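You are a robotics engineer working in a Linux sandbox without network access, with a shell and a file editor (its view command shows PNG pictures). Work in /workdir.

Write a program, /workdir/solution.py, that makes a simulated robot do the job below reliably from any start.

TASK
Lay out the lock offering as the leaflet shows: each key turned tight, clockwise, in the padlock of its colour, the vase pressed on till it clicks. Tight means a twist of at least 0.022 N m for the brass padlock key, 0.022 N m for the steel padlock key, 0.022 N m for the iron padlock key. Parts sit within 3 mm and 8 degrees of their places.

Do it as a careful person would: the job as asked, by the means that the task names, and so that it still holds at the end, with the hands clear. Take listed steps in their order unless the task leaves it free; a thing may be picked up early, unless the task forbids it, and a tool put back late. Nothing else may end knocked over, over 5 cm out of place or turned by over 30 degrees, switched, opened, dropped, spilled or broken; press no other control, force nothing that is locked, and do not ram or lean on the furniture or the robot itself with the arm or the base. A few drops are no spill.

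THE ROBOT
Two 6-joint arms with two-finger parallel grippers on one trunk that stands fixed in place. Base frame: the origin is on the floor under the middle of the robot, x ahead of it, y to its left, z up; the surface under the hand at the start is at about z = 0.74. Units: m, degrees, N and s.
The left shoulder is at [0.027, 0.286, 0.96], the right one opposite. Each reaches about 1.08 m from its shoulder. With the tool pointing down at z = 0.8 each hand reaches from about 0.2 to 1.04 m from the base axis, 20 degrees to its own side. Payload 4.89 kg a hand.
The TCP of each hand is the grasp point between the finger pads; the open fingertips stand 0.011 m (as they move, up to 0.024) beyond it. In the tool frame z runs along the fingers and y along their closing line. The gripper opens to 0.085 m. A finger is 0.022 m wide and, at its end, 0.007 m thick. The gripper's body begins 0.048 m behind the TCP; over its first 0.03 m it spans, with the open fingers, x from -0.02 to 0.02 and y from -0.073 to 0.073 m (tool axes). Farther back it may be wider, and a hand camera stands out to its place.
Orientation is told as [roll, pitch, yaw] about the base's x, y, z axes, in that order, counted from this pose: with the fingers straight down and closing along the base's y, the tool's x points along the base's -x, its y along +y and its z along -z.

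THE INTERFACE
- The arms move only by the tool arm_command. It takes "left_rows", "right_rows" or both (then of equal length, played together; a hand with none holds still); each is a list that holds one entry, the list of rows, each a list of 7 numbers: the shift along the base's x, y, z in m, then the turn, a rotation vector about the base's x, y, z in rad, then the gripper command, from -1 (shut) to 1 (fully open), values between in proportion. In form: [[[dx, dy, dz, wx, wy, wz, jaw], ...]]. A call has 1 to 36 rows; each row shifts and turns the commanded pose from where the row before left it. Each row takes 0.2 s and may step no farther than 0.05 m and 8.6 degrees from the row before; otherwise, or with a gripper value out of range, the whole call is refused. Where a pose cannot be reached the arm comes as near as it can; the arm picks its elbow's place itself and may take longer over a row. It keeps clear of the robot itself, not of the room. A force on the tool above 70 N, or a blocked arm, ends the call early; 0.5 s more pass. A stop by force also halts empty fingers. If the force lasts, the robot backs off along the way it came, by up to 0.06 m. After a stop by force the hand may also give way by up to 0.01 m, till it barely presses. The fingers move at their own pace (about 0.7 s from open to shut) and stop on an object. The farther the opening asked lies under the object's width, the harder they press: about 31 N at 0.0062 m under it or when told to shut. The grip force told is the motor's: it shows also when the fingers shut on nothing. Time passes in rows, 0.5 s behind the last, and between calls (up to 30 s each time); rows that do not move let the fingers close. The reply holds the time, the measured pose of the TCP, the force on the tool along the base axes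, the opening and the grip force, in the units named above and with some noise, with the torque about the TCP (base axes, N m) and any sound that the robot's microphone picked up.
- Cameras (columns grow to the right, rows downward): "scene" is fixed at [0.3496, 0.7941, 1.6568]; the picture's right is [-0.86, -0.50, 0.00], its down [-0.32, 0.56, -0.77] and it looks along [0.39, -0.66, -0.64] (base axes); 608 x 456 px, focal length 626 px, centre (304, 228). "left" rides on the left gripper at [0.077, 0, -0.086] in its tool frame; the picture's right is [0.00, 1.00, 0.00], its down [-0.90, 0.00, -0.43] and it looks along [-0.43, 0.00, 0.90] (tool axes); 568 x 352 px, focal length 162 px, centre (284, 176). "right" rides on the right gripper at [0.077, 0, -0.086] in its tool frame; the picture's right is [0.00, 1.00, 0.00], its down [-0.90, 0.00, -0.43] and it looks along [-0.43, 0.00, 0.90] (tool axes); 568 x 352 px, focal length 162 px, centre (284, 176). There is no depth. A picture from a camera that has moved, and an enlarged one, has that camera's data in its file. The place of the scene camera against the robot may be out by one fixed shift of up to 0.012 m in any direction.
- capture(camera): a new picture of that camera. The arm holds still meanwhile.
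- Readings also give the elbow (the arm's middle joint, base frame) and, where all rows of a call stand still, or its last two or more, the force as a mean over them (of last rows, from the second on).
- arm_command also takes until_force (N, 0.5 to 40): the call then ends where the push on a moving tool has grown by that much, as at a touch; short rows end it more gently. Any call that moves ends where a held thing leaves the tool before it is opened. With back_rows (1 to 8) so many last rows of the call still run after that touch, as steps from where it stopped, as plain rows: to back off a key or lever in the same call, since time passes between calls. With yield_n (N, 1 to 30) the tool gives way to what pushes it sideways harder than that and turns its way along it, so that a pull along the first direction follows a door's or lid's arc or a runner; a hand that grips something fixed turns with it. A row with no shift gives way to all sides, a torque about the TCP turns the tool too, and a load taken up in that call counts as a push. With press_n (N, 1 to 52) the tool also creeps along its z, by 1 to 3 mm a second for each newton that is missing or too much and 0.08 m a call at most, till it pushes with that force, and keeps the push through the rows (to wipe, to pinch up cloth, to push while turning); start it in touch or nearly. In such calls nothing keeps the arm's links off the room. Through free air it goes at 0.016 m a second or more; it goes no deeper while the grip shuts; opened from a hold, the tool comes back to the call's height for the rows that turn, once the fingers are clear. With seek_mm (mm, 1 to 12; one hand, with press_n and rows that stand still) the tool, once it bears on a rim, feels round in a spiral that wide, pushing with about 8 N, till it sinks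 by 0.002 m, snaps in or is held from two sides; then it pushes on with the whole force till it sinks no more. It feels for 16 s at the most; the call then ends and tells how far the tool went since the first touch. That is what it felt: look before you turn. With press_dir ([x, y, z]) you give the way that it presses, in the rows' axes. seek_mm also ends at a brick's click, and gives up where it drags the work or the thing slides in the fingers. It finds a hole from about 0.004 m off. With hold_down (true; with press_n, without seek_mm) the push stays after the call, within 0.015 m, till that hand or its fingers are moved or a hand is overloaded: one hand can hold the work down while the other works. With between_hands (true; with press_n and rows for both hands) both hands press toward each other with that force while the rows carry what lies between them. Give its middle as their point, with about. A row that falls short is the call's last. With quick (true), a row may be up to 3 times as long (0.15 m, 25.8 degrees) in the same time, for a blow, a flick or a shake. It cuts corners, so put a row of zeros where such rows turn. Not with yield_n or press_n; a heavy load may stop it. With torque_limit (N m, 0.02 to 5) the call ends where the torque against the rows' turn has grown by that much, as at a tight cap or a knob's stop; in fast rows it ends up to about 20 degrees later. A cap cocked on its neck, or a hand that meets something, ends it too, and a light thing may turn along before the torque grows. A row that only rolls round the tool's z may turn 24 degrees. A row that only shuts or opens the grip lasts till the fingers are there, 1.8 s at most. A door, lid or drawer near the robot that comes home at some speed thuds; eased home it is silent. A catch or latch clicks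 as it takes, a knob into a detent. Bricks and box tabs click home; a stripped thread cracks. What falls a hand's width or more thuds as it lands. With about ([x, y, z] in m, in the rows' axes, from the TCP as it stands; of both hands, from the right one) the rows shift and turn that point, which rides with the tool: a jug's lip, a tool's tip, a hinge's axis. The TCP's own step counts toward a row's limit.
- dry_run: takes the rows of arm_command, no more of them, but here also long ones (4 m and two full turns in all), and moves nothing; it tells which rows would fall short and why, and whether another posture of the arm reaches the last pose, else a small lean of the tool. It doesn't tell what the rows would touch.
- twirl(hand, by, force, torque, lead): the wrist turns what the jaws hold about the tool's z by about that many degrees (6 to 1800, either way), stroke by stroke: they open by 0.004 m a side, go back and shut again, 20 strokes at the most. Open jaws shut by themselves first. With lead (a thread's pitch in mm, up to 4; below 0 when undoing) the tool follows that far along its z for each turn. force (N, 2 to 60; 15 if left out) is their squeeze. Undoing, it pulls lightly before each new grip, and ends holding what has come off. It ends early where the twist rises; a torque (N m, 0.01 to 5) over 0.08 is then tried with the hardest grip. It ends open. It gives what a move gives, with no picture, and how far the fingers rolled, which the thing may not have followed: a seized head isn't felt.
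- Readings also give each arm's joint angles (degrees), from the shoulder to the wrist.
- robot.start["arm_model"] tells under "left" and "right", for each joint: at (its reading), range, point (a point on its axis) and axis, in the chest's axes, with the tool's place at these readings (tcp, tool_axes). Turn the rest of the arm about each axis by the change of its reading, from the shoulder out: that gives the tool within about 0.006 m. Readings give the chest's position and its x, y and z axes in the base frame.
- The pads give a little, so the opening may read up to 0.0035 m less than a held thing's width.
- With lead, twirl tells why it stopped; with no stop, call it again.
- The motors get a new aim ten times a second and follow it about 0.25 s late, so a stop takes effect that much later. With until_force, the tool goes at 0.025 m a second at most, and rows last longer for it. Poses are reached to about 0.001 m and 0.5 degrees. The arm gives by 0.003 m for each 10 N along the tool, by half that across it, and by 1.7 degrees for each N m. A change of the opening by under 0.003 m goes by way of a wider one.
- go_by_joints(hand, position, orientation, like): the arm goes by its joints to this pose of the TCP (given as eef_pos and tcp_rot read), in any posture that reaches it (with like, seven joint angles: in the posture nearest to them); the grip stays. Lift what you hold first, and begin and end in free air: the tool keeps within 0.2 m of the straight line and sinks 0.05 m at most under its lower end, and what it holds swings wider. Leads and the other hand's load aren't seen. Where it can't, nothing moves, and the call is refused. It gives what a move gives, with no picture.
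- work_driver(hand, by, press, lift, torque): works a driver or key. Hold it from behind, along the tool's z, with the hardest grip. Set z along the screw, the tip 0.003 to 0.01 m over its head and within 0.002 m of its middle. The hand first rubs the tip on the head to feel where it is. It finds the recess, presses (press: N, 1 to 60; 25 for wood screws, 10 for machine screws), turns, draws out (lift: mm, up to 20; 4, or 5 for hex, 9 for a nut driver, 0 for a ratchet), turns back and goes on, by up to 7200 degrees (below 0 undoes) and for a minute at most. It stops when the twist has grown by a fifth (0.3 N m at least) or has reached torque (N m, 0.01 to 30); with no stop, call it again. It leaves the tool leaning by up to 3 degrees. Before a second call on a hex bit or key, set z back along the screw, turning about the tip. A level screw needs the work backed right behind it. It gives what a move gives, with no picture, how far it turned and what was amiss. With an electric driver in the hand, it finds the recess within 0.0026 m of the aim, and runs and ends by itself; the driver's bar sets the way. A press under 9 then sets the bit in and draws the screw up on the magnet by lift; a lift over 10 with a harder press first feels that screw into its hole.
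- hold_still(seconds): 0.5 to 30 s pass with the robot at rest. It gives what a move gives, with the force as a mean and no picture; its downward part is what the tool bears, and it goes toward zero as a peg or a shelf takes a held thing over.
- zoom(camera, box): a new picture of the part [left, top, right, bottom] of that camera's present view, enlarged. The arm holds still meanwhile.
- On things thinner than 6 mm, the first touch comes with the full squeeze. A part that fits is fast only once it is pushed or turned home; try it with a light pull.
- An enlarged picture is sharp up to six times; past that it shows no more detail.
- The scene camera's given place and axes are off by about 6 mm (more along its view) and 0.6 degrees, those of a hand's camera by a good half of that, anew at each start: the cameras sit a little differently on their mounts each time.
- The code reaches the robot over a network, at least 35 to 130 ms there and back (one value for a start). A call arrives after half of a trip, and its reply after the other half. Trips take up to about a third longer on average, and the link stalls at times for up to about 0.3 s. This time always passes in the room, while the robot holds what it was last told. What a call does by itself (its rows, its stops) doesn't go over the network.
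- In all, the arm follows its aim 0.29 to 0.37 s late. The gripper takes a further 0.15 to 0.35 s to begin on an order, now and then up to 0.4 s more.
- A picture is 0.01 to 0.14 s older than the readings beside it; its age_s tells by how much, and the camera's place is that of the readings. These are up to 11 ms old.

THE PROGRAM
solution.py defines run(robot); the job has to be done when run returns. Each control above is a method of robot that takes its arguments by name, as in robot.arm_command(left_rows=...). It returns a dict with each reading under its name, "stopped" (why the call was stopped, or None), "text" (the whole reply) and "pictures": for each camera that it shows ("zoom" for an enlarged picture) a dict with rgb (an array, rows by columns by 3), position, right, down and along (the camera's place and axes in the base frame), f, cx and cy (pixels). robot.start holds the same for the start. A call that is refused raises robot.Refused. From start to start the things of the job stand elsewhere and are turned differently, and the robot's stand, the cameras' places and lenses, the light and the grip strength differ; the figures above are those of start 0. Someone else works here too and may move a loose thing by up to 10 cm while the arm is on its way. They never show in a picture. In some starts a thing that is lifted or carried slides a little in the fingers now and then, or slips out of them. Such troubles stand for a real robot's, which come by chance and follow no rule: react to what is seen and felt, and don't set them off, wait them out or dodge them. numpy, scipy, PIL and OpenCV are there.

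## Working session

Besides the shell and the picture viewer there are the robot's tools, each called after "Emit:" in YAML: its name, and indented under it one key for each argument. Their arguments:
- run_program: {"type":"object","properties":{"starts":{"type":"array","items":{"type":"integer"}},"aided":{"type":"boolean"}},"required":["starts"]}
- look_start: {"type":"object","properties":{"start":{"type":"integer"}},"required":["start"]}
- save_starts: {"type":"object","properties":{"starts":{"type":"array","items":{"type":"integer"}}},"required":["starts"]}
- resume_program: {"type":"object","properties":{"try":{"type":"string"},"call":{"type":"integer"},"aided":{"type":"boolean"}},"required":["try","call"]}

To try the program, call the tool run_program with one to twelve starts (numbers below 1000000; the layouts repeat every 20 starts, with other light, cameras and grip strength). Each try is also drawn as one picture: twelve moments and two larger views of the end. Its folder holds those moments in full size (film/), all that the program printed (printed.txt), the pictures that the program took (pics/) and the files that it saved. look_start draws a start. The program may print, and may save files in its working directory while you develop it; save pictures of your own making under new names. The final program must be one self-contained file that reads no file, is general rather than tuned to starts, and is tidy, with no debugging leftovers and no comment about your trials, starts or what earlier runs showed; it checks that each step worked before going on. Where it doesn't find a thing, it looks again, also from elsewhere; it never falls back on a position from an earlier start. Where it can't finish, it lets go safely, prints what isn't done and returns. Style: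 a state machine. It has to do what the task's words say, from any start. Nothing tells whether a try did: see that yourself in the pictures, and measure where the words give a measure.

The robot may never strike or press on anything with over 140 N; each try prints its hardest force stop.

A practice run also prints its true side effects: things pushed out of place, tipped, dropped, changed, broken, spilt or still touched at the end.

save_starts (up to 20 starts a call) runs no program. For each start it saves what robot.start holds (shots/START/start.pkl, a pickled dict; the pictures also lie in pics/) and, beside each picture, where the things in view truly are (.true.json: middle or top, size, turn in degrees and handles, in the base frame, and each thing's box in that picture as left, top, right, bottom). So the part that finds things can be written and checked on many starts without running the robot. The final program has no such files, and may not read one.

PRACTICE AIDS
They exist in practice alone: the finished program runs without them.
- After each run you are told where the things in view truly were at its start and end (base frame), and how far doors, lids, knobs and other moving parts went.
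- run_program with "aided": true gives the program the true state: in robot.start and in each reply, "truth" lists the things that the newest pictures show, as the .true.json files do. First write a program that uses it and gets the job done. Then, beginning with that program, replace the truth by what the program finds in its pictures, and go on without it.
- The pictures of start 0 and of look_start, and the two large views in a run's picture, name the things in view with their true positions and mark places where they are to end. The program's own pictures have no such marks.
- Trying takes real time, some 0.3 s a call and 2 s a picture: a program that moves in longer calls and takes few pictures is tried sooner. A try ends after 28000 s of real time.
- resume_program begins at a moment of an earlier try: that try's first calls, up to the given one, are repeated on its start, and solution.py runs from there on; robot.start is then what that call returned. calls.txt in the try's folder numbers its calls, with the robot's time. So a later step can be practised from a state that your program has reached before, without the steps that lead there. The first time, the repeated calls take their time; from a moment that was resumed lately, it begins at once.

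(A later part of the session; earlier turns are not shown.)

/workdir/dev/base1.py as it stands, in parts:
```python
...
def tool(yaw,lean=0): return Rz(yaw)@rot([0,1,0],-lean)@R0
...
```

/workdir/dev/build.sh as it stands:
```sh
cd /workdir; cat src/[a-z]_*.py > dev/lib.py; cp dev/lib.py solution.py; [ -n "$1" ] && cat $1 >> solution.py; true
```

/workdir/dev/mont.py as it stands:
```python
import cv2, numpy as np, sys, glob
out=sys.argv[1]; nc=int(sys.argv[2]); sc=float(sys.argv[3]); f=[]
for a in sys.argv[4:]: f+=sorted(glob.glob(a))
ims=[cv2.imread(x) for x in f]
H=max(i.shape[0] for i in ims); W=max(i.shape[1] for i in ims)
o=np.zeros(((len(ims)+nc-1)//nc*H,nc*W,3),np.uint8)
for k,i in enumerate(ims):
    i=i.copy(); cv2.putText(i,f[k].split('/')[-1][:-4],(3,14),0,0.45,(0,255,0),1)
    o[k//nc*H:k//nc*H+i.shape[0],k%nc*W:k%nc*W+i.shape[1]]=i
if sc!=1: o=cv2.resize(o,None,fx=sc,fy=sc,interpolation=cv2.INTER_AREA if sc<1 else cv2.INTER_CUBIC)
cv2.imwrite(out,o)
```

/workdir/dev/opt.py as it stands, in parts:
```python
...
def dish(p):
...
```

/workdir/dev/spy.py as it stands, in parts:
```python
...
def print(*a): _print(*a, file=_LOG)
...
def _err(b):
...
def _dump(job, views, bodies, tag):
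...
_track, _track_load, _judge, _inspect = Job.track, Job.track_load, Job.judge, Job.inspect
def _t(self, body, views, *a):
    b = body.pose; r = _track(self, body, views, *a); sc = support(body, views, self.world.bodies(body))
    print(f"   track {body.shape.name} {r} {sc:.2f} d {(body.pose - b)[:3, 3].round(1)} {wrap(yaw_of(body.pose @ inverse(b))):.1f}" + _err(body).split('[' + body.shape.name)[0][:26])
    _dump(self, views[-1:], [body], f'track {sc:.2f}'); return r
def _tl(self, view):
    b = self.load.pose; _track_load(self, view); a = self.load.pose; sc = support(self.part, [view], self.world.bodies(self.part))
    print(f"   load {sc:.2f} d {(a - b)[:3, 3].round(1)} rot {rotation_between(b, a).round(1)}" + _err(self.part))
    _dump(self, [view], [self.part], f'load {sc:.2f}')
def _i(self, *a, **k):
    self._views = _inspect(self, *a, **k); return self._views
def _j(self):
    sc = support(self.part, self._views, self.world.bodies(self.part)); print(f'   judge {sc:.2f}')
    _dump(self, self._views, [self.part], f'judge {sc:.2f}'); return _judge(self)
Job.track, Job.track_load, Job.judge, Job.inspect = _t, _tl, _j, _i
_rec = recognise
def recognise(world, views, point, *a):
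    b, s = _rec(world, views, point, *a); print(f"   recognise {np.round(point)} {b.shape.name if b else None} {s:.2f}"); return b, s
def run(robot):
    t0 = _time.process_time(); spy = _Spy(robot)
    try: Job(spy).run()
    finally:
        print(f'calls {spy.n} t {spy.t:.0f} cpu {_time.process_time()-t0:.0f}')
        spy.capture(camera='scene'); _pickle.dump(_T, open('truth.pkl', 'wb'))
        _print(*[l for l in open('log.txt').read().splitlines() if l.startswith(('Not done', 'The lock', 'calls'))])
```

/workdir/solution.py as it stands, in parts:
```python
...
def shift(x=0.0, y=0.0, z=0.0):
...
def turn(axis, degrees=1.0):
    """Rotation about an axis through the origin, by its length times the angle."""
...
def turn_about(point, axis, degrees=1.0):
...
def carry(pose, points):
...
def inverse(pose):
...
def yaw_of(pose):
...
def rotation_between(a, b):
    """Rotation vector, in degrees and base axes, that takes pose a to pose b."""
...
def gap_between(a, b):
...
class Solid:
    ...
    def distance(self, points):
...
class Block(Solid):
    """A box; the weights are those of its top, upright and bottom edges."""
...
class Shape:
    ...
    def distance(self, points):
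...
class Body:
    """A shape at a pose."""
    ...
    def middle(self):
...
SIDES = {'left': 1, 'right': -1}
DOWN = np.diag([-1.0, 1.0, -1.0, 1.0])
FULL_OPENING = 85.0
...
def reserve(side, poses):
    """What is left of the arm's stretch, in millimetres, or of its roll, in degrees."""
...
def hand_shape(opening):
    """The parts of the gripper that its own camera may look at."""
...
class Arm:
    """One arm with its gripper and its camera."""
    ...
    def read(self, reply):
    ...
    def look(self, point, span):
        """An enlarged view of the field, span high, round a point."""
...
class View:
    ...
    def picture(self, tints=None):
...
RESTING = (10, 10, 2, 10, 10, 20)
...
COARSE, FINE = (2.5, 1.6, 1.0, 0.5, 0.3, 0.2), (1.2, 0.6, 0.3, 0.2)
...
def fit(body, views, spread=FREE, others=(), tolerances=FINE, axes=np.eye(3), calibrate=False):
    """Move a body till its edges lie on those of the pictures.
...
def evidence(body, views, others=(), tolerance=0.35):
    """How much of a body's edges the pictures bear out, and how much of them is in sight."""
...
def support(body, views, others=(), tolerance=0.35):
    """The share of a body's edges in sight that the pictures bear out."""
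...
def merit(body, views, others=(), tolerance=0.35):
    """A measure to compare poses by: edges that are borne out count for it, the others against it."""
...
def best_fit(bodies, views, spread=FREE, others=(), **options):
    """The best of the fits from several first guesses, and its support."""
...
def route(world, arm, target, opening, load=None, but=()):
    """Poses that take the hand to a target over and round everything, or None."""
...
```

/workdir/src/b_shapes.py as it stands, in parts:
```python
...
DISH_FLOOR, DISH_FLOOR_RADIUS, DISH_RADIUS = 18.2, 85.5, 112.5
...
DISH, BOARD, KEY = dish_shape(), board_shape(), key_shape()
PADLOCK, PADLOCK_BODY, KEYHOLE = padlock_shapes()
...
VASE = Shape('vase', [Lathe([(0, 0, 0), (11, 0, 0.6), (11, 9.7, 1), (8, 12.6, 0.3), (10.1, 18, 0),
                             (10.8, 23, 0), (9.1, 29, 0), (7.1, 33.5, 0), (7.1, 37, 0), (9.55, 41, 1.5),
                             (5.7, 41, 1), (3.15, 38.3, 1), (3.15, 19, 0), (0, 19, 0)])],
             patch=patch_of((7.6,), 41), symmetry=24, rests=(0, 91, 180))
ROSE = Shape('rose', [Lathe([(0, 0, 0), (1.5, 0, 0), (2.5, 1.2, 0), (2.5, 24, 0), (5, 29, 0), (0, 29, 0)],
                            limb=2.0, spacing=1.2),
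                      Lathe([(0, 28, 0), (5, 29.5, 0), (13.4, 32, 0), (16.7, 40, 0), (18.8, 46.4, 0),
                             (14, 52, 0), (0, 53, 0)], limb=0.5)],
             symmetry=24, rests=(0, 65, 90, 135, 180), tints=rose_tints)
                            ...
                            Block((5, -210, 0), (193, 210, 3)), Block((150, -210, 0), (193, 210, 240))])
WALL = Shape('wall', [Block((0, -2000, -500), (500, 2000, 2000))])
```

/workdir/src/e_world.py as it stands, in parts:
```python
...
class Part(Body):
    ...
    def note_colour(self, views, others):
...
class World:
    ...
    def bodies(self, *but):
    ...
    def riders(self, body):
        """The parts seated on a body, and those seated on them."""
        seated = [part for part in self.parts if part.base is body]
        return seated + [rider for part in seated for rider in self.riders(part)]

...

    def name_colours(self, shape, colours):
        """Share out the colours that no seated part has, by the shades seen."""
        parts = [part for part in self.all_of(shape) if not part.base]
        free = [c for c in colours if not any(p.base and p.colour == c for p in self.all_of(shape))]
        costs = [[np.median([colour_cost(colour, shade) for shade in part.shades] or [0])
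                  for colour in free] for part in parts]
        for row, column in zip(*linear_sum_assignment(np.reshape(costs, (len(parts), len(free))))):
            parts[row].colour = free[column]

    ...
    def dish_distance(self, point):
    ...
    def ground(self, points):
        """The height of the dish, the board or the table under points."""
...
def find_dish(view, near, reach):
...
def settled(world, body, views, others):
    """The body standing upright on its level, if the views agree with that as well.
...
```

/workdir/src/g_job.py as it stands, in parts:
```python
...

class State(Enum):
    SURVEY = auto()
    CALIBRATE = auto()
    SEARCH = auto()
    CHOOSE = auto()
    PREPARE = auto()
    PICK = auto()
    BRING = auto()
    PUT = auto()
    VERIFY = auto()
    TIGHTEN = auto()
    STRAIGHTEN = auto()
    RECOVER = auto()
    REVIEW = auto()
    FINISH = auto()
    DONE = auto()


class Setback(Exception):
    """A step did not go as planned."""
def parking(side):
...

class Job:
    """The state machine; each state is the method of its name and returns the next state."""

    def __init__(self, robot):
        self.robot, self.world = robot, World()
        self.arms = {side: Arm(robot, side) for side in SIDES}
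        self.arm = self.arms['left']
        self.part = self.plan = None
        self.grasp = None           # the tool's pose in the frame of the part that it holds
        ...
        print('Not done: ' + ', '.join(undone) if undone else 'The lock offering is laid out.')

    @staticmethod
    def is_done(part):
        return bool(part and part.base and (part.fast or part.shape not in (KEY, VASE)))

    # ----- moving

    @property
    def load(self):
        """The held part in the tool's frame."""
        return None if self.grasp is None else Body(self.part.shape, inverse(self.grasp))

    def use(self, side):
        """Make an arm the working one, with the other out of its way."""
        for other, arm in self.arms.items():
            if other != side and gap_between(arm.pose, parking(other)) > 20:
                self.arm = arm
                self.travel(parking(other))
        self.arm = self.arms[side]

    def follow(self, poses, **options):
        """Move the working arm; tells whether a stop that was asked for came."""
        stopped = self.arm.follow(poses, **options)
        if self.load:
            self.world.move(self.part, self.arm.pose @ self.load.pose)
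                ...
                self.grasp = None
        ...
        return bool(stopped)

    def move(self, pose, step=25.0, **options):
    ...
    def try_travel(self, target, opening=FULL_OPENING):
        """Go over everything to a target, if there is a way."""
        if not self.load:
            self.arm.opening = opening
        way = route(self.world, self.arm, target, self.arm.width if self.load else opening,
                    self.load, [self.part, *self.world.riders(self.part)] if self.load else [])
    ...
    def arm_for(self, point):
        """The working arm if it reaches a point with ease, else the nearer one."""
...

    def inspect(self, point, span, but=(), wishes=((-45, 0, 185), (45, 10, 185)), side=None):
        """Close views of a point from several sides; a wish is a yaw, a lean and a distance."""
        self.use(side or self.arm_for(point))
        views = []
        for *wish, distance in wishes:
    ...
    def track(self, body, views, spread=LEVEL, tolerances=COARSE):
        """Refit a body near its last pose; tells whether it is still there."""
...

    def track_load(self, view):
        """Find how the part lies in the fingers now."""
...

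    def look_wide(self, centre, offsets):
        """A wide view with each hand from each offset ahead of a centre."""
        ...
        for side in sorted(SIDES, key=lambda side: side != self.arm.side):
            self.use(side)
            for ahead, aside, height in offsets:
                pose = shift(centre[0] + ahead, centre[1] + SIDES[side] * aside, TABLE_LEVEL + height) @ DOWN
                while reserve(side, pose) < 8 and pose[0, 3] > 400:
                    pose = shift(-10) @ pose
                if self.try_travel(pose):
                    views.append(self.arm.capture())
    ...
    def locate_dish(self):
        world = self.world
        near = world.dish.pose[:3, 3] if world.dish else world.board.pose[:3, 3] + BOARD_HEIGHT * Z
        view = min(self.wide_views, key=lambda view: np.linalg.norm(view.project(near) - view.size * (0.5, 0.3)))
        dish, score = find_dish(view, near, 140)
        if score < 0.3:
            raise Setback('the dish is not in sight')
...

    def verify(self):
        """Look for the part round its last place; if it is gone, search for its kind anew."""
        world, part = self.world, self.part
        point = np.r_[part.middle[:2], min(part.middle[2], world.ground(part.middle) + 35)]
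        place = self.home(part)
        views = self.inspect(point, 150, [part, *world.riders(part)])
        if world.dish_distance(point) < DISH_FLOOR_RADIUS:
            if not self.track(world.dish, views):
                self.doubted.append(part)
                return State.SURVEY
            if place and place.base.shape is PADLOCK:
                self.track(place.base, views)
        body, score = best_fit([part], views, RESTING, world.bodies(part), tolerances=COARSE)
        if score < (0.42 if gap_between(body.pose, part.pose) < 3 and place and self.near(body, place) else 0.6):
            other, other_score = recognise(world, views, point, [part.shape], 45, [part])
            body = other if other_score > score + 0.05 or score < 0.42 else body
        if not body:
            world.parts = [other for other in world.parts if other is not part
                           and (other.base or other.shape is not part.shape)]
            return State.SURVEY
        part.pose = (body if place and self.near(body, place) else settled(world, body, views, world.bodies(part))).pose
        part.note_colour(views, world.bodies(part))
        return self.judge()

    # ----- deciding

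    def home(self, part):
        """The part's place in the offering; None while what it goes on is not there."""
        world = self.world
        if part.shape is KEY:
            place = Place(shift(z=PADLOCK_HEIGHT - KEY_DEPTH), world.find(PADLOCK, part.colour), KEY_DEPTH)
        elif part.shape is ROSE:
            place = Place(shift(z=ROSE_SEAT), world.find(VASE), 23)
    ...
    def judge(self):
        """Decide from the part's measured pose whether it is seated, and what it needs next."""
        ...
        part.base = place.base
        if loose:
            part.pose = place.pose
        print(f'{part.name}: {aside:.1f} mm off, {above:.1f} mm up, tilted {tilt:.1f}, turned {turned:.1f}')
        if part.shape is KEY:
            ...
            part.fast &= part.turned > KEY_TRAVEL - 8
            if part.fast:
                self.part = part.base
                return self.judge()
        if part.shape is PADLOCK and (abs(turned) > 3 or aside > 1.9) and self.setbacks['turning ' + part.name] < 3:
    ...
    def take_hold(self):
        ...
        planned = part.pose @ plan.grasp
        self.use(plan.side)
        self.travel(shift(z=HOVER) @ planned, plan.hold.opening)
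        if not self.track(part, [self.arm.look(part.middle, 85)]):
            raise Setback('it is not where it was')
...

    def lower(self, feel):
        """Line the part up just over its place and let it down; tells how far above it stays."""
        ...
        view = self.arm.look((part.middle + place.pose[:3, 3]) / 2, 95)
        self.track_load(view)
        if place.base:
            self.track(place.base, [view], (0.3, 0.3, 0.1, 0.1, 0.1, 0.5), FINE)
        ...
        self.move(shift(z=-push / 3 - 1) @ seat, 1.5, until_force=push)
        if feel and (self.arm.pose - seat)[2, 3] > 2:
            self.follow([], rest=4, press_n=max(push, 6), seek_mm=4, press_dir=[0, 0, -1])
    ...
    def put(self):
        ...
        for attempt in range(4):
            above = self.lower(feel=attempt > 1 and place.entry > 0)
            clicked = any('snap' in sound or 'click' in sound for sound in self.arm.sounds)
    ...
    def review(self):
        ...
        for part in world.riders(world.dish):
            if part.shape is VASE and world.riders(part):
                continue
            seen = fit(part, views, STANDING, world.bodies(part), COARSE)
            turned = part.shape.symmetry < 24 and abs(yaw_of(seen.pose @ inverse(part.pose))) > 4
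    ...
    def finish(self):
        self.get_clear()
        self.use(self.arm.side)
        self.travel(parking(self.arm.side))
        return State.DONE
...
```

View /workdir/v/a.png

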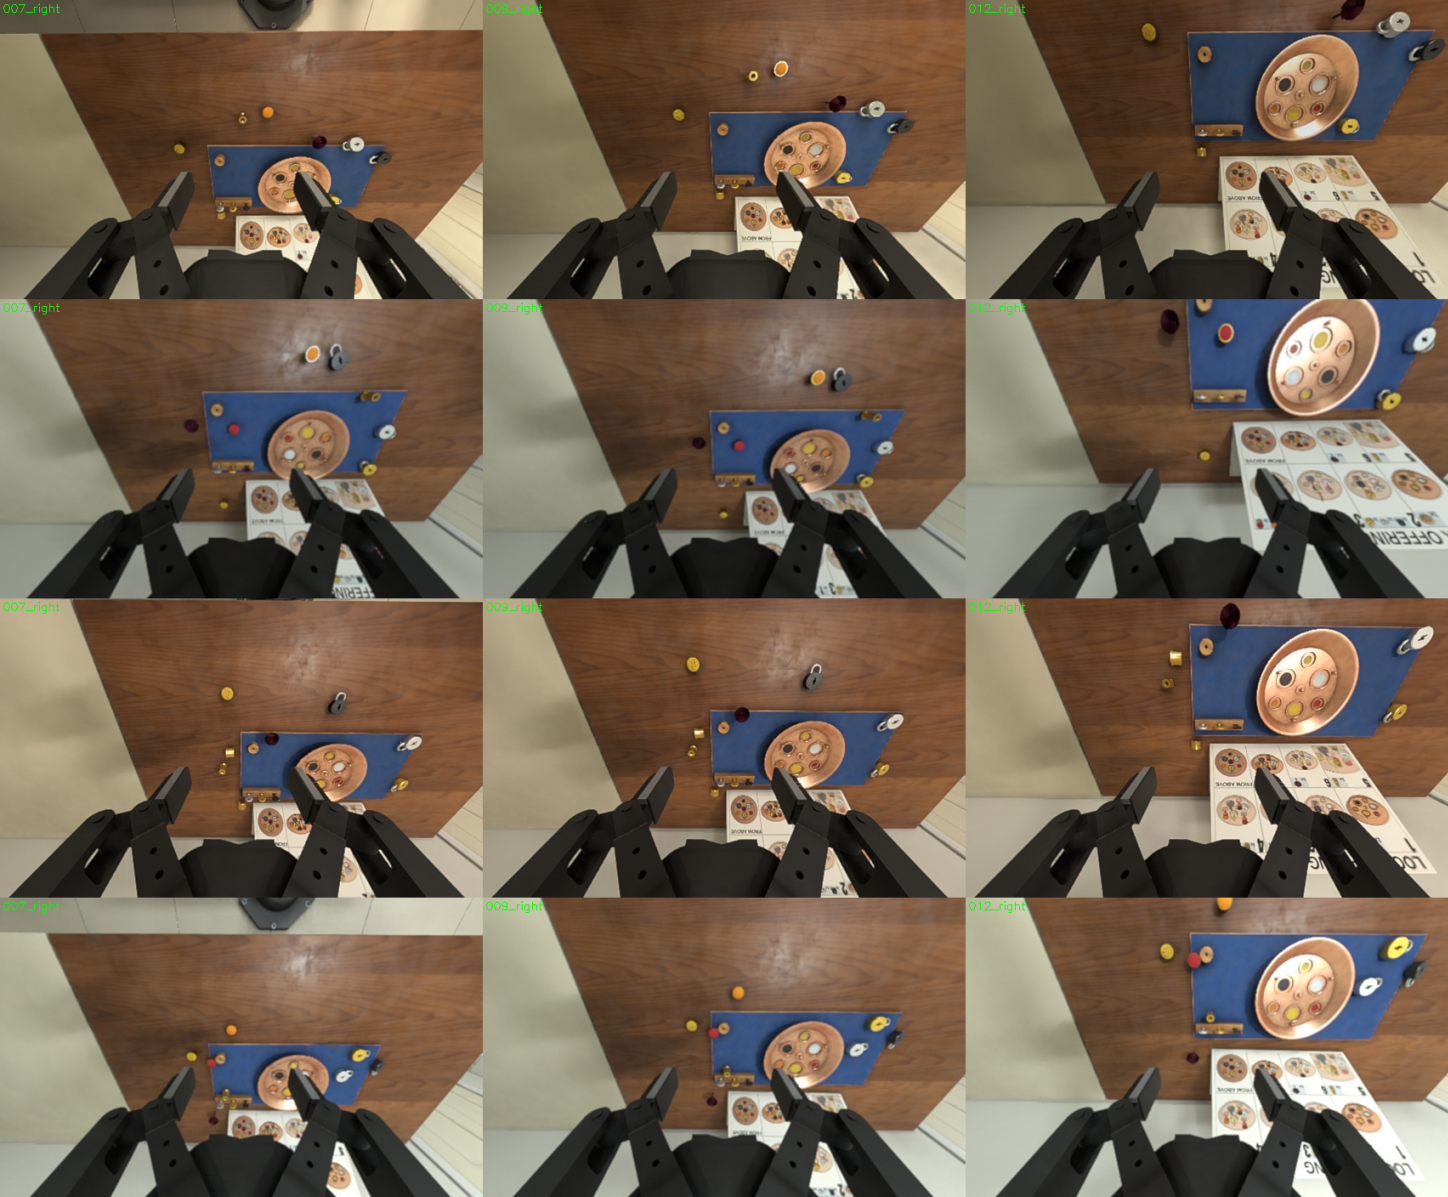

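```bash
cd /workdir; grep -B4 -A6 "it is not where it was" runs/018_start7/log.txt | cut -c1-170; sed -n '/== review/,/== survey/p' runs/018_start7/log.txt | head -30 | cut -c1-150; grep -h "track key" runs/018*/log.txt | awk '{print $4}' | sort -n | awk '{a[NR]=$1} END {for(i=0;i<=10;i++) printf "%s ", a[int(1+i*(NR-1)/10)]}'
```

```text
steel key: 0.7 mm off, 0.7 mm up, tilted 4.1, turned 1.1
    (757.4,169.9,773.8) yaw 119.3 tilt 3.6  err [0.2 0.5 0.8] [steel padlock key yaw -61.0 tilt 0] w 85.6
== tighten #249 t=451 steel key
   track key False 0.37 d [0. 0. 0.] 0.0 err [0.2 0.5 0.8] [steel 
steel key, tighten: it is not where it was
== recover #251 t=456 steel key
== verify #251 t=456 steel key
   track dish True 0.52 d [-0.2 -0.1  0.1] 0.1 err [-0.6 -0.3  1.1] [cop
   track padlock True 0.53 d [0.  0.1 0.1] 0.0 err [-1.3  0.3  0.6] [ste
   judge 0.57
steel key: 0.7 mm off, 0.2 mm up, tilted 2.7, turned 0.5
--
brass key: 0.6 mm off, 0.6 mm up, tilted 1.1, turned 35.1
    (825.6,123.5,773.6) yaw -145.4 tilt 1.4  err [ 0.1 -0.1  0.7] [brass padlock key yaw -145.0 tilt 0] w 85.1
== tighten #349 t=640 brass key
   track key False 0.33 d [0. 0. 0.] 0.0 err [ 0.1 -0.1  0.7] [bra
brass key, tighten: it is not where it was
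== recover #351 t=642 brass key
== verify #351 t=642 brass key
   track dish True 0.56 d [-0.  -0.   0.1] 0.1 err [-0.4 -0.4  1.3] [cop
   track padlock True 0.55 d [-0.1  0.   0.1] -0.1 err [-0.  -0.2  0.6] [bra
   judge 0.48
brass key: 0.5 mm off, 0.7 mm up, tilted 1.5, turned 35.3
== review #614 t=1118 
   track dish True 0.43 d [-0.1 -0.  -0. ] -0.1 err [-0.2 -0.2  1.3] [cop
== verify #620 t=1129 iron key
   track dish True 0.43 d [-0.2  0.1 -0.2] -0.0 err [-0.4 -0.1  1.1] [cop
   track padlock True 0.53 d [ 0.  -0.1 -0.3] -0.1 err [-0.8 -0.   0. ] [iro
   recognise [750.  87. 798.] None 0.16
    (750.4,85.7,775.0) yaw 56.8 tilt 2.5  err [-0.  -0.4  3. ] [iron padlock key yaw 56.0 tilt 0] w 84.9
== survey #624 t=1138 iron key
== review #831 t=1479 
   track dish True 0.41 d [-0.3  0.1 -0.9] -0.6 err [-0.4 -0.1  1.6] [cop
== verify #838 t=1492 rose
   track dish True 0.42 d [ 0.1 -0.2 -0. ] 0.1 err [-0.3 -0.3  1.5] [cop
   recognise [775. 126. 803.] None 0.00
   judge 0.59
rose: 2.2 mm off, -1.6 mm up, tilted 5.7, turned 0.0
    (775.3,125.6,790.5) yaw -2.0 tilt 0.3  err [-0.5 -1.5  0. ] [pink rose yaw 160.0 tilt 4] w 84.6
== review #842 t=1501 
   track dish True 0.42 d [-0.1  0.2 -0. ] -0.1 err [-0.4 -0.1  1.5] [cop
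== verify #848 t=1512 rose
   track dish True 0.43 d [ 0.2 -0.  -0.1] 0.1 err [-0.2 -0.1  1.4] [cop
   judge 0.64
rose: 2.1 mm off, -1.6 mm up, tilted 5.3, turned 0.0
    (775.4,125.8,790.4) yaw -2.1 tilt 0.2  err [-0.5 -1.2 -0.1] [pink rose yaw 160.0 tilt 4] w 84.6
== review #852 t=1521 
== finish #852 t=1521 
Not done: iron key
calls 853 t 1525 cpu 82
0.33 0.54 0.61 0.64 0.68 0.69 0.70 0.71 0.72 0.74 0.75 
```

```bash
cd /workdir; A=runs/018_start7; python3 dev/mont.py v/a.png 3 0.85 "$A/dbg/0251*0[0-9][0-9].jpg" "$A/dbg/0351*" "$A/pics/622*png" "$A/pics/624*png"; ls $A/dbg | grep -E "^0(251|351)" | tr '\n' ' '; grep "dish (" $A/log.txt | head -3
```

```text
0251_036.jpg 0351_066.jpg    dish (775.7,127.4,753.6) yaw -2.2 tilt 0.0  err [-4.3  1.4  5.1] [copper lock dish yaw -92.0 tilt 0] [array([0., 0., 0.]), array([0., 0., 0.])]
   dish (779.6,126.0,749.0) yaw -1.8 tilt 0.0  err [-0.4 -0.   0.5] [copper lock dish yaw -92.0 tilt 0] [array([-0.9, -0.3, -2.3]), array([-0.9,  2. ,  5.8])]
   dish (778.7,126.5,749.9) yaw -1.4 tilt 0.0  err [-1.3  0.5  1.4] [copper lock dish yaw -92.0 tilt 0] [array([-0.9, -0.3, -2.3]), array([-0.9,  2. ,  5.8])]
```

View /workdir/v/a.png

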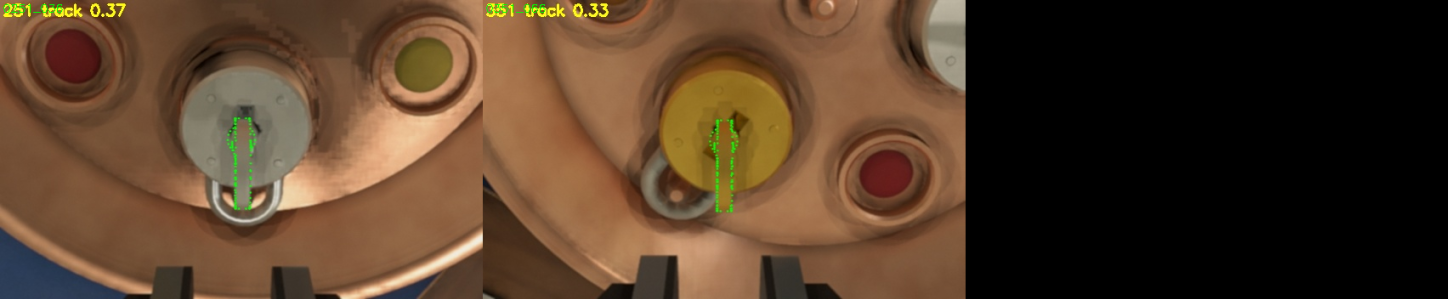

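```bash
cd /workdir; cat > dev/ed.py <<'E'
def sub(f,a,b):
    f='/workdir/'+f; s=open(f).read(); assert s.count(a)==1,(f,s.count(a),a); open(f,'w').write(s.replace(a,b))
def cut(f,start,end,new):
    """replace from start up to (not including) end"""
    f='/workdir/'+f; s=open(f).read(); assert s.count(start)==1,(f,s.count(start),start); i=s.index(start); j=s.index(end,i+1) if end else len(s); open(f,'w').write(s[:i]+new+s[j:])
E
cd dev; python3 - <<'E'
from ed import *
sub('src/b_shapes.py','Block((0, -2000, -500), (500, 2000, 2000))','Block((0, -2000, 0), (500, 2000, 2000))')
f='src/g_job.py'
cut(f,'    def use(self, side):','    def follow(self','''    @property
    def idle(self):
        return next(arm for arm in self.arms.values() if arm is not self.arm)

    def send_idle(self, target):
        """Move the idle arm, if there is a way; tells whether it is at the target."""
        if gap_between(self.idle.pose, target) > 20:
            self.idle.opening = FULL_OPENING
            self.idle.follow(route(self.world, self.idle, target, FULL_OPENING) or [])
        return gap_between(self.idle.pose, target) < 20

    def park_idle(self):
        if not self.send_idle(parking(self.idle.side)):
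            raise Setback('the idle arm is in the way')

''')
sub(f,'''        if not self.load:
            self.arm.opening = opening
''','''        if gap_between(self.arm.pose, target) > 80:
            self.park_idle()
        if not self.load:
            self.arm.opening = opening
''')
sub(f,"        self.use(side or self.arm_for(point))\n","        self.arm = self.arms[side or self.arm_for(point)]\n")
sub(f,"            self.use(side)\n","            self.arm = self.arms[side]\n")
sub(f,"        self.use(plan.side)\n","        self.arm = self.arms[plan.side]\n")
sub(f,'''        self.use(self.arm.side)
''','''        self.park_idle()
''')
cut(f,'    def track_load(self, view):','    def look_wide(','''    def look_across(self, point):
        """The idle hand's view of a point under the working hand, in a list that may be empty."""
        side = self.idle.side
        pose = within_reach(side, shift(point[0] - 40, point[1] + SIDES[side] * 360, self.world.table + 270) @ DOWN)
        if not self.send_idle(pose):
            return []
        view = self.idle.look(point, 90)
        view.screens.append(Body(hand_shape(round(self.arm.width)), self.arm.pose))
        return [view]

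    def track_load(self, view, doubtful=False):
        """Find how the part lies in the fingers now. One view does not tell that of the rose,
        whose round head can swivel any way between the pads."""
        part, axes, others = self.part, view.tool[:3, :3], self.world.bodies(self.part)
        swivels = part.shape is ROSE
        expected = Body(part.shape, self.arm.pose @ self.load.pose)
        views = [view] + (self.look_across(expected.middle) if swivels or doubtful else [])
        body = fit(expected, views, (1.0, 0.4, 1.0, 1.5, 4, 1.5), others, axes=axes)
        found, total = evidence(body, views, others)
        if found < 0.6 * total or swivels:
            pinch, angles = carry(expected.pose, self.plan.hold.height * Z), range(-24, 25, 6)
            guesses = [Body(part.shape, shift(z=-drop) @ turn_about(pinch, axes @ (x, y, 0)) @ expected.pose)
                       for drop, x, y in itertools.product((0, 4, 8), angles if swivels else (0,), angles)]
            guesses.sort(key=lambda guess: -merit(guess, views, others, 1.0))
            slid = max((fit(guess, views, (2, 1, 2, 5, 8, 3), others, COARSE, axes) for guess in guesses[:6]),
                       key=lambda other: merit(other, views, others))
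            if merit(slid, views, others) > merit(body, views, others) + 0.05 * total:
                body = slid
        if support(body, views, others) > 0.3:
            part.pose, self.grasp = body.pose, inverse(body.pose) @ self.arm.pose

''')
sub(f,'''                while reserve(side, pose) < 8 and pose[0, 3] > 400:
                    pose = shift(-10) @ pose
                if self.try_travel(pose):''','''                if self.try_travel(within_reach(side, pose)):''')
sub(f,'''class Job:''','''def within_reach(side, pose):
    """The pose, drawn back toward the robot as far as the arm needs."""
    while reserve(side, pose) < 8 and pose[0, 3] > 400:
        pose = shift(-10) @ pose
    return pose


class Job:''')
sub(f,'''        near = world.dish.pose[:3, 3] if''','''        if self.calibrated and self.track(world.dish, self.inspect(world.dish.middle, 190, world.bodies())):
            return
        near = world.dish.pose[:3, 3] if''')
sub(f,"dish, score = find_dish(view, near, 140)\n        if score < 0.3:","dish, score = find_dish(view, near, 140)\n        if score < 0.3 - 0.01 * len(world.riders(world.dish)):")
cut(f,'    def verify(self):','    # ----- deciding','''    def verify(self):
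        """Look for the part round its last place, twice if need be; if it is gone, search anew."""
        world, part = self.world, self.part
        point = np.r_[part.middle[:2], min(part.middle[2], world.ground(part.middle) + 35)]
        for wishes in (TWO_SIDES, OTHER_SIDES):
            views = self.inspect(point, 150, [part, *world.riders(part)], wishes)
            if world.dish_distance(point) < DISH_FLOOR_RADIUS and not self.track(world.dish, views):
                continue
            body = self.refind(part, views, point)
            if body:
                world.move(part, body.pose)
                part.note_colour(views, world.bodies(part))
                return self.judge()
        print(f'{part.name}: not where it was')
        world.remove(part)
        return State.SURVEY

    def refind(self, part, views, point):
        """The part as the views show it: at its last pose if that fits well, else anywhere near."""
        world, place = self.world, self.home(part)
        if place and place.base.shape is PADLOCK and self.near(part, place):
            self.track(place.base, views)
        others = world.bodies(part)
        body, score = best_fit([part], views, RESTING, others, tolerances=COARSE)
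        seated = place and self.near(body, place) and gap_between(body.pose, part.pose) < 5
        if score < (0.45 if seated else 0.6):
            other, other_score = recognise(world, views, point, [part.shape], 45, [part])
            if other and other_score > score + 0.05 or score < (0.3 if seated and part.shape is KEY else 0.42):
                return other
        return body if seated else settled(world, body, views, others)

''')
sub(f,"wishes=((-45, 0, 185), (45, 10, 185)), side","wishes=TWO_SIDES, side")
sub(f,'''

class State(Enum):''','''# Sets of views, each as the hand's yaw from its arm's heading, its lean, and the camera's distance.
TWO_SIDES, OTHER_SIDES = [(-45, 0, 185), (45, 10, 185)], [(-115, 15, 200), (0, 25, 200), (115, 15, 200)]


class State(Enum):''')
sub(f,'''        """Close views of a point from several sides; a wish is a yaw, a lean and a distance."""''','''        """Close views of a point from several sides."""''')
sub(f,'''        if loose:
            part.pose = place.pose
''','''        if loose or part.shape is KEY:
            part.pose = place.pose @ turn(Z, yaw_of(inverse(place.pose) @ part.pose))
''')
sub(f,'''        if not self.track(part, [self.arm.look(part.middle, 85)]):''','''        marker = part.base if part.shape is KEY and part.base else part
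        if not self.track(marker, [self.arm.look(marker.middle, 85)]):''')
sub(f,'''            if part.shape is VASE and world.riders(part):
                continue
''','''            if part.fast:
                continue
''')
sub(f,"    def lower(self, feel):","    def lower(self, attempt):")
sub(f,'''        self.track_load(view)
''','''        self.track_load(view, doubtful=attempt > 0)
''')
sub(f,"        if feel and (","        if attempt > 1 and place.entry and (")
sub(f,"self.lower(feel=attempt > 1 and place.entry > 0)","self.lower(attempt)")
sub('src/e_world.py','''    def name_colours(''','''    def remove(self, part):
        gone = [part, *self.riders(part)]
        self.parts = [other for other in self.parts if other not in gone]

    def name_colours(''')
sub('src/e_world.py',"if part.base is body]","if body and part.base is body]")
f='dev/spy.py'
cut(f,'def _tl(self, view):','def _i(self','''def _tl(self, view, **k):
    b = self.load.pose; self._across = []; g = self.grasp; snap = _snap(self); _track_load(self, view, **k); vs = [view] + self._across; a = self.load.pose; sc = support(self.part, vs, self.world.bodies(self.part))
    print(f"   load {sc:.2f} d {(a - b)[:3, 3].round(1)} rot {rotation_between(b, a).round(1)}" + _err(self.part))
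    _dump(self, vs, [self.part], f'load {sc:.2f}'); _event('load', vs, snap, body=(self.part.shape.name, self.part.pose), expected=self.arm.pose @ inverse(g))
_la = Job.look_across
def _l(self, p): self._across = _la(self, p); return self._across
Job.look_across = _l
_REC = {'views': {}, 'events': []}
_JOB = []
def _snap(job): return [(b.shape.name, b.pose, getattr(b, 'colour', ''), bool(getattr(b, 'base', None))) for b in job.world.bodies()]
def _event(kind, views, snap, **k): _REC['events'].append(dict(kind=kind, views=[v.call for v in views], world=snap, truth=dict(_T), **k))
_vo = Arm.view_of
def _v(self, picture):
    v = _vo(self, picture); v.call = self.robot.n
    _REC['views'][v.call] = dict(jpg=cv2.imencode('.jpg', picture['rgb'][..., ::-1], [1, 95])[1], f=picture['f'], cx=picture['cx'], cy=picture['cy'], nominal=v.nominal, mount=self.mount_error, width=self.width, side=self.side)
    return v
Arm.view_of = _v
''')
sub(f,"    b, s = _rec(world, views, point, *a);","    b, s = _rec(world, views, point, *a); _event('recognise', views, _snap(_JOB[0]), point=point, body=b and (b.shape.name, b.pose), shapes=[x.name for x in a[0]]);")
sub(f,"    try: Job(spy).run()","    _JOB.append(Job(spy))\n    try: _JOB[0].run()")
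sub(f,"_pickle.dump(_T, open('truth.pkl', 'wb'))","_REC['truth'] = _T; _pickle.dump(_REC, open('rec.pkl', 'wb'))")
sub(f,"    _dump(self, self._views, [self.part], f'judge {sc:.2f}');","    _dump(self, self._views, [self.part], f'judge {sc:.2f}'); _event('judge', self._views, _snap(self), body=(self.part.shape.name, self.part.pose));")
sub(f,"    _dump(self, views[-1:], [body], f'track {sc:.2f}');","    _event('track', views, _snap(self), body=(body.shape.name, body.pose)); _dump(self, views[-1:], [body], f'track {sc:.2f}');")
E
cd ..; sh dev/build.sh dev/spy.py; python3 -c "import ast;ast.parse(open('solution.py').read())"
cat > dev/tr.sh <<'E'
# trouble digest of runs: dev/tr.sh 019
for d in /workdir/runs/$1_start*; do echo "--- ${d##*/} $(tail -2 $d/log.txt | tr '\n' ' ')"; grep -E "^[a-z].*, [a-z]+: |^the search|not where|TRUTH|left the tool|== survey #[1-9]|heard=thud|Traceback|Error" $d/log.txt | grep -v "mm off" | cut -c1-${3:-150} | uniq -c | head -${2:-14}; done
E
```

```text
(no output)
```

Emit:
run_program:
  starts: [0,1,4,6,10,11,12,13]
  aided: true

```text
start 0: the program ran to its end; ended at 1241 s after 671 calls; force stops 0; side effects: none; picture: runs/019_start0/film.png
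truly, at the start (base frame, m): copper lock dish middle [0.835, -0.035, 0.769], turned -90.0 degrees; brass padlock middle [0.918, 0.134, 0.758], turned 70.0 degrees; steel padlock middle [0.701, 0.124, 0.757], turned -80.0 degrees; iron padlock middle [0.747, 0.222, 0.758], turned -75.0 degrees; kumkum cup middle [0.995, -0.28, 0.754], turned 68.0 degrees; turmeric cup middle [0.604, -0.13, 0.754], turned -28.0 degrees; rice cup middle [0.709, -0.384, 0.754], turned 26.0 degrees; pink rose middle [0.681, 0.011, 0.766], turned 67.0 degrees; brass padlock key middle [0.927, -0.23, 0.775], turned -90.0 degrees; steel padlock key middle [0.927, -0.275, 0.775], turned -90.0 degrees; iron padlock key middle [0.927, -0.185, 0.775], turned -90.0 degrees; brass bud vase middle [0.619, -0.196, 0.761], turned 20.0 degrees
truly, at the end (base frame, m): copper lock dish middle [0.833, -0.034, 0.769], turned -91.0 degrees; brass padlock middle [0.89, -0.034, 0.776], turned -1.0 degrees; steel padlock middle [0.806, 0.016, 0.776], turned 120.0 degrees; iron padlock middle [0.804, -0.083, 0.776], turned -119.0 degrees; kumkum cup middle [0.865, 0.021, 0.781], turned -95.0 degrees; turmeric cup middle [0.864, -0.088, 0.781], turned -30.0 degrees; rice cup middle [0.77, -0.033, 0.781], turned 25.0 degrees; pink rose middle [0.833, -0.035, 0.817], turned 21.0 degrees; brass padlock key middle [0.88, -0.034, 0.795], turned -180.0 degrees; steel padlock key middle [0.81, 0.007, 0.795], turned 119.0 degrees; iron padlock key middle [0.809, -0.074, 0.795], turned 61.0 degrees; brass bud vase middle [0.833, -0.034, 0.792], turned 19.0 degrees
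The lock offering is laid out. calls 670 t 1241 cpu 47

start 1: the program ran to its end; ended at 972 s after 516 calls; force stops 0; side effects: none; picture: runs/019_start1/film.png
truly, at the start (base frame, m): copper lock dish middle [0.711, -0.014, 0.769], turned 90.0 degrees; brass padlock middle [0.787, 0.206, 0.758], turned -129.0 degrees; steel padlock middle [0.668, 0.22, 0.758], turned 67.0 degrees; iron padlock middle [0.481, 0.026, 0.749], turned -148.0 degrees; kumkum cup middle [0.652, -0.222, 0.763], turned -99.0 degrees; turmeric cup middle [0.477, -0.039, 0.754], turned 177.0 degrees; rice cup middle [0.952, -0.27, 0.754], turned 141.0 degrees; pink rose middle [0.637, -0.335, 0.766], turned -168.0 degrees; brass padlock key middle [0.777, -0.23, 0.775], turned -90.0 degrees; steel padlock key middle [0.777, -0.275, 0.775], turned -90.0 degrees; iron padlock key middle [0.777, -0.185, 0.775], turned -90.0 degrees; brass bud vase middle [0.568, 0.12, 0.769], turned 80.0 degrees; blue felt board middle [0.685, -0.035, 0.754], turned -90.0 degrees; lock offering leaflet middle [0.944, 0.025, 0.873], turned -89.0 degrees
truly, at the end (base frame, m): copper lock dish middle [0.71, -0.016, 0.769], turned 90.0 degrees; brass padlock middle [0.652, -0.015, 0.776], turned 175.0 degrees; steel padlock middle [0.739, -0.065, 0.776], turned -60.0 degrees; iron padlock middle [0.738, 0.033, 0.776], turned 58.0 degrees; kumkum cup middle [0.678, -0.071, 0.781], turned -100.0 degrees; turmeric cup middle [0.678, 0.039, 0.781], turned 177.0 degrees; rice cup middle [0.772, -0.015, 0.781], turned 126.0 degrees; pink rose middle [0.71, -0.015, 0.817], turned -171.0 degrees; brass padlock key middle [0.662, -0.016, 0.795], turned 175.0 degrees; steel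 padlock key middle [0.734, -0.056, 0.795], turned 119.0 degrees; iron padlock key middle [0.732, 0.025, 0.795], turned 58.0 degrees; brass bud vase middle [0.71, -0.016, 0.792], turned 81.0 degrees
The lock offering is laid out. calls 515 t 972 cpu 37

start 4: the program ran to its end; ended at 1158 s after 586 calls; force stops 0; side effects: none; picture: runs/019_start4/film.png
truly, at the start (base frame, m): copper lock dish middle [0.8, 0.069, 0.769], turned -90.0 degrees; brass padlock middle [0.861, 0.35, 0.755], turned -48.0 degrees; steel padlock middle [0.702, 0.297, 0.758], turned -50.0 degrees; iron padlock middle [0.586, 0.062, 0.749], turned 176.0 degrees; kumkum cup middle [0.955, -0.194, 0.754], turned 112.0 degrees; turmeric cup middle [0.734, -0.234, 0.754], turned -6.0 degrees; rice cup middle [0.563, -0.234, 0.754], turned 150.0 degrees; pink rose middle [0.672, -0.117, 0.775], turned 88.0 degrees; brass padlock key middle [0.891, -0.126, 0.775], turned -90.0 degrees; steel padlock key middle [0.891, -0.171, 0.775], turned -90.0 degrees; iron padlock key middle [0.891, -0.081, 0.775], turned -90.0 degrees; brass bud vase middle [0.787, -0.256, 0.761], turned 131.0 degrees
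truly, at the end (base frame, m): copper lock dish middle [0.8, 0.069, 0.769], turned -90.0 degrees; brass padlock middle [0.857, 0.069, 0.776], turned -4.0 degrees; steel padlock middle [0.772, 0.119, 0.776], turned 121.0 degrees; iron padlock middle [0.771, 0.02, 0.776], turned -120.0 degrees; kumkum cup middle [0.832, 0.123, 0.781], turned 64.0 degrees; turmeric cup middle [0.831, 0.014, 0.781], turned -47.0 degrees; rice cup middle [0.737, 0.069, 0.781], turned 149.0 degrees; pink rose middle [0.8, 0.07, 0.817], turned 80.0 degrees; brass padlock key middle [0.847, 0.069, 0.795], turned 178.0 degrees; steel padlock key middle [0.777, 0.11, 0.795], turned 120.0 degrees; iron padlock key middle [0.776, 0.029, 0.795], turned 60.0 degrees; brass bud vase middle [0.8, 0.069, 0.792], turned 130.0 degrees
The lock offering is laid out. calls 585 t 1158 cpu 44

start 6: the program ran to its end; ended at 1065 s after 579 calls; force stops 0; side effects: none; picture: runs/019_start6/film.png
truly, at the start (base frame, m): copper lock dish middle [0.835, -0.035, 0.769], turned -90.0 degrees; brass padlock middle [0.733, 0.172, 0.758], turned 99.0 degrees; steel padlock middle [0.813, 0.146, 0.758], turned 110.0 degrees; iron padlock middle [0.788, 0.247, 0.754], turned 7.0 degrees; kumkum cup middle [0.762, -0.295, 0.763], turned -157.0 degrees; turmeric cup middle [0.656, -0.23, 0.754], turned -153.0 degrees; rice cup middle [0.744, -0.357, 0.754], turned -141.0 degrees; pink rose middle [1.011, -0.307, 0.766], turned -23.0 degrees; brass padlock key middle [0.927, -0.23, 0.775], turned -90.0 degrees; steel padlock key middle [0.927, -0.275, 0.775], turned -90.0 degrees; iron padlock key middle [0.927, -0.185, 0.775], turned -90.0 degrees; brass bud vase middle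 [0.891, -0.256, 0.769], turned 101.0 degrees
truly, at the end (base frame, m): copper lock dish middle [0.836, -0.033, 0.769], turned -90.0 degrees; brass padlock middle [0.892, -0.034, 0.776], turned -1.0 degrees; steel padlock middle [0.807, 0.016, 0.776], turned 120.0 degrees; iron padlock middle [0.806, -0.082, 0.776], turned -120.0 degrees; kumkum cup middle [0.867, 0.022, 0.781], turned 129.0 degrees; turmeric cup middle [0.867, -0.088, 0.781], turned -154.0 degrees; rice cup middle [0.772, -0.032, 0.781], turned -141.0 degrees; pink rose middle [0.835, -0.033, 0.817], turned -28.0 degrees; brass padlock key middle [0.882, -0.034, 0.795], turned 180.0 degrees; steel padlock key middle [0.812, 0.007, 0.795], turned 120.0 degrees; iron padlock key middle [0.811, -0.074, 0.795], turned 60.0 degrees; brass bud vase middle [0.836, -0.033, 0.792], turned 100.0 degrees
The lock offering is laid out. calls 578 t 1065 cpu 40

start 10: the program ran to its end; ended at 1201 s after 670 calls; force stops 0; side effects: none; picture: runs/019_start10/film.png
truly, at the start (base frame, m): copper lock dish middle [0.685, 0.065, 0.769], turned -90.0 degrees; brass padlock middle [0.533, 0.314, 0.751], turned -178.0 degrees; steel padlock middle [0.671, 0.319, 0.758], turned 81.0 degrees; iron padlock middle [0.487, 0.108, 0.749], turned -139.0 degrees; kumkum cup middle [0.717, -0.28, 0.754], turned -108.0 degrees; turmeric cup middle [0.617, -0.234, 0.754], turned -1.0 degrees; rice cup middle [0.929, -0.232, 0.754], turned -72.0 degrees; pink rose middle [0.828, -0.196, 0.766], turned -159.0 degrees; brass padlock key middle [0.777, -0.13, 0.775], turned -90.0 degrees; steel padlock key middle [0.777, -0.175, 0.775], turned -90.0 degrees; iron padlock key middle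 [0.777, -0.085, 0.775], turned -90.0 degrees; brass bud vase middle [0.543, -0.139, 0.761], turned 0.0 degrees; blue felt board middle [0.685, 0.065, 0.754], turned -90.0 degrees; lock offering leaflet middle [0.943, 0.107, 0.873], turned -88.0 degrees
truly, at the end (base frame, m): copper lock dish middle [0.684, 0.065, 0.769], turned -91.0 degrees; brass padlock middle [0.74, 0.064, 0.776], turned 0.0 degrees; steel padlock middle [0.656, 0.114, 0.776], turned 119.0 degrees; iron padlock middle [0.655, 0.017, 0.776], turned -121.0 degrees; kumkum cup middle [0.716, 0.12, 0.781], turned -109.0 degrees; turmeric cup middle [0.714, 0.01, 0.781], turned 33.0 degrees; rice cup middle [0.62, 0.067, 0.781], turned -73.0 degrees; pink rose middle [0.684, 0.065, 0.817], turned -153.0 degrees; brass padlock key middle [0.731, 0.064, 0.795], turned 179.0 degrees; steel padlock key middle [0.66, 0.106, 0.795], turned 119.0 degrees; iron padlock key middle [0.66, 0.025, 0.795], turned 60.0 degrees; brass bud vase middle [0.684, 0.065, 0.792], turned -2.0 degrees
The lock offering is laid out. calls 669 t 1200 cpu 48

start 11: the program ran to its end; ended at 1112 s after 571 calls; force stops 0; side effects: none; picture: runs/019_start11/film.png
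truly, at the start (base frame, m): copper lock dish middle [0.691, 0.118, 0.769], turned -90.0 degrees; brass padlock middle [0.775, 0.36, 0.758], turned -66.0 degrees; steel padlock middle [0.616, 0.388, 0.759], turned -59.0 degrees; iron padlock middle [0.455, 0.07, 0.749], turned 118.0 degrees; kumkum cup middle [0.675, -0.258, 0.754], turned -175.0 degrees; turmeric cup middle [0.614, -0.085, 0.763], turned 22.0 degrees; rice cup middle [0.756, -0.213, 0.754], turned -120.0 degrees; pink rose middle [0.716, -0.057, 0.775], turned 100.0 degrees; brass padlock key middle [0.783, -0.077, 0.775], turned -90.0 degrees; steel padlock key middle [0.784, -0.122, 0.775], turned -90.0 degrees; iron padlock key middle [0.783, -0.032, 0.775], turned -90.0 degrees; brass bud vase middle [0.545, -0.096, 0.761], turned -167.0 degrees; blue felt board middle [0.691, 0.117, 0.754], turned -90.0 degrees
truly, at the end (base frame, m): copper lock dish middle [0.691, 0.117, 0.769], turned -90.0 degrees; brass padlock middle [0.747, 0.118, 0.776], turned 0.0 degrees; steel padlock middle [0.663, 0.167, 0.776], turned 120.0 degrees; iron padlock middle [0.662, 0.068, 0.776], turned -123.0 degrees; kumkum cup middle [0.722, 0.172, 0.781], turned -176.0 degrees; turmeric cup middle [0.721, 0.063, 0.781], turned 23.0 degrees; rice cup middle [0.628, 0.117, 0.781], turned -120.0 degrees; pink rose middle [0.691, 0.117, 0.817], turned 70.0 degrees; brass padlock key middle [0.737, 0.118, 0.795], turned -178.0 degrees; steel padlock key middle [0.668, 0.158, 0.795], turned 120.0 degrees; iron padlock key middle [0.667, 0.077, 0.795], turned 58.0 degrees; brass bud vase middle [0.691, 0.117, 0.792], turned -167.0 degrees
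The lock offering is laid out. calls 570 t 1112 cpu 47

start 12: the program ran to its end; ended at 1111 s after 604 calls; force stops 0; side effects: none; picture: runs/019_start12/film.png
truly, at the start (base frame, m): copper lock dish middle [0.685, 0.065, 0.769], turned -90.0 degrees; brass padlock middle [0.49, 0.239, 0.749], turned 22.0 degrees; steel padlock middle [0.786, 0.314, 0.758], turned -109.0 degrees; iron padlock middle [0.703, 0.298, 0.758], turned 17.0 degrees; kumkum cup middle [0.844, -0.197, 0.754], turned -116.0 degrees; turmeric cup middle [0.671, -0.248, 0.754], turned 93.0 degrees; rice cup middle [0.731, -0.26, 0.754], turned -10.0 degrees; pink rose middle [0.574, -0.228, 0.766], turned 32.0 degrees; brass padlock key middle [0.777, -0.13, 0.775], turned -90.0 degrees; steel padlock key middle [0.777, -0.175, 0.775], turned -90.0 degrees; iron padlock key middle [0.777, -0.085, 0.775], turned -90.0 degrees; brass bud vase middle [0.501, -0.049, 0.761], turned 141.0 degrees; blue felt board middle [0.685, 0.065, 0.754], turned -90.0 degrees
truly, at the end (base frame, m): copper lock dish middle [0.685, 0.066, 0.769], turned -90.0 degrees; brass padlock middle [0.741, 0.067, 0.776], turned 0.0 degrees; steel padlock middle [0.656, 0.116, 0.776], turned 121.0 degrees; iron padlock middle [0.656, 0.017, 0.776], turned -119.0 degrees; kumkum cup middle [0.716, 0.121, 0.781], turned 87.0 degrees; turmeric cup middle [0.717, 0.012, 0.781], turned 93.0 degrees; rice cup middle [0.622, 0.066, 0.781], turned -11.0 degrees; pink rose middle [0.685, 0.067, 0.817], turned 37.0 degrees; brass padlock key middle [0.731, 0.067, 0.795], turned -180.0 degrees; steel padlock key middle [0.661, 0.107, 0.795], turned 121.0 degrees; iron padlock key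 middle [0.661, 0.026, 0.795], turned 60.0 degrees; brass bud vase middle [0.685, 0.066, 0.792], turned 142.0 degrees
The lock offering is laid out. calls 603 t 1111 cpu 47

start 13: the program ran to its end; ended at 1114 s after 598 calls; force stops 0; side effects: none; picture: runs/019_start13/film.png
truly, at the start (base frame, m): copper lock dish middle [0.835, 0.065, 0.769], turned -90.0 degrees; brass padlock middle [0.915, 0.277, 0.758], turned 41.0 degrees; steel padlock middle [0.597, 0.128, 0.749], turned 79.0 degrees; iron padlock middle [0.573, 0.017, 0.749], turned -124.0 degrees; kumkum cup middle [0.865, -0.253, 0.754], turned 26.0 degrees; turmeric cup middle [0.803, -0.178, 0.763], turned 25.0 degrees; rice cup middle [0.727, -0.142, 0.763], turned -9.0 degrees; pink rose middle [0.802, -0.257, 0.766], turned -151.0 degrees; brass padlock key middle [0.927, -0.13, 0.775], turned -90.0 degrees; steel padlock key middle [0.927, -0.175, 0.775], turned -90.0 degrees; iron padlock key middle [0.927, -0.085, 0.775], turned -90.0 degrees; brass bud vase middle [1.066, -0.2, 0.761], turned 96.0 degrees; blue felt board middle [0.835, 0.065, 0.754], turned -90.0 degrees
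truly, at the end (base frame, m): copper lock dish middle [0.834, 0.064, 0.769], turned -90.0 degrees; brass padlock middle [0.891, 0.064, 0.776], turned 1.0 degrees; steel padlock middle [0.806, 0.114, 0.776], turned 121.0 degrees; iron padlock middle [0.806, 0.015, 0.776], turned -119.0 degrees; kumkum cup middle [0.865, 0.118, 0.781], turned 141.0 degrees; turmeric cup middle [0.865, 0.009, 0.781], turned 70.0 degrees; rice cup middle [0.771, 0.065, 0.781], turned -9.0 degrees; pink rose middle [0.834, 0.064, 0.817], turned -83.0 degrees; brass padlock key middle [0.881, 0.063, 0.795], turned 1.0 degrees; steel padlock key middle [0.811, 0.105, 0.795], turned 120.0 degrees; iron padlock key middle [0.811, 0.024, 0.795], turned 61.0 degrees; brass bud vase middle [0.834, 0.064, 0.792], turned 139.0 degrees
The lock offering is laid out. calls 597 t 1114 cpu 36
```

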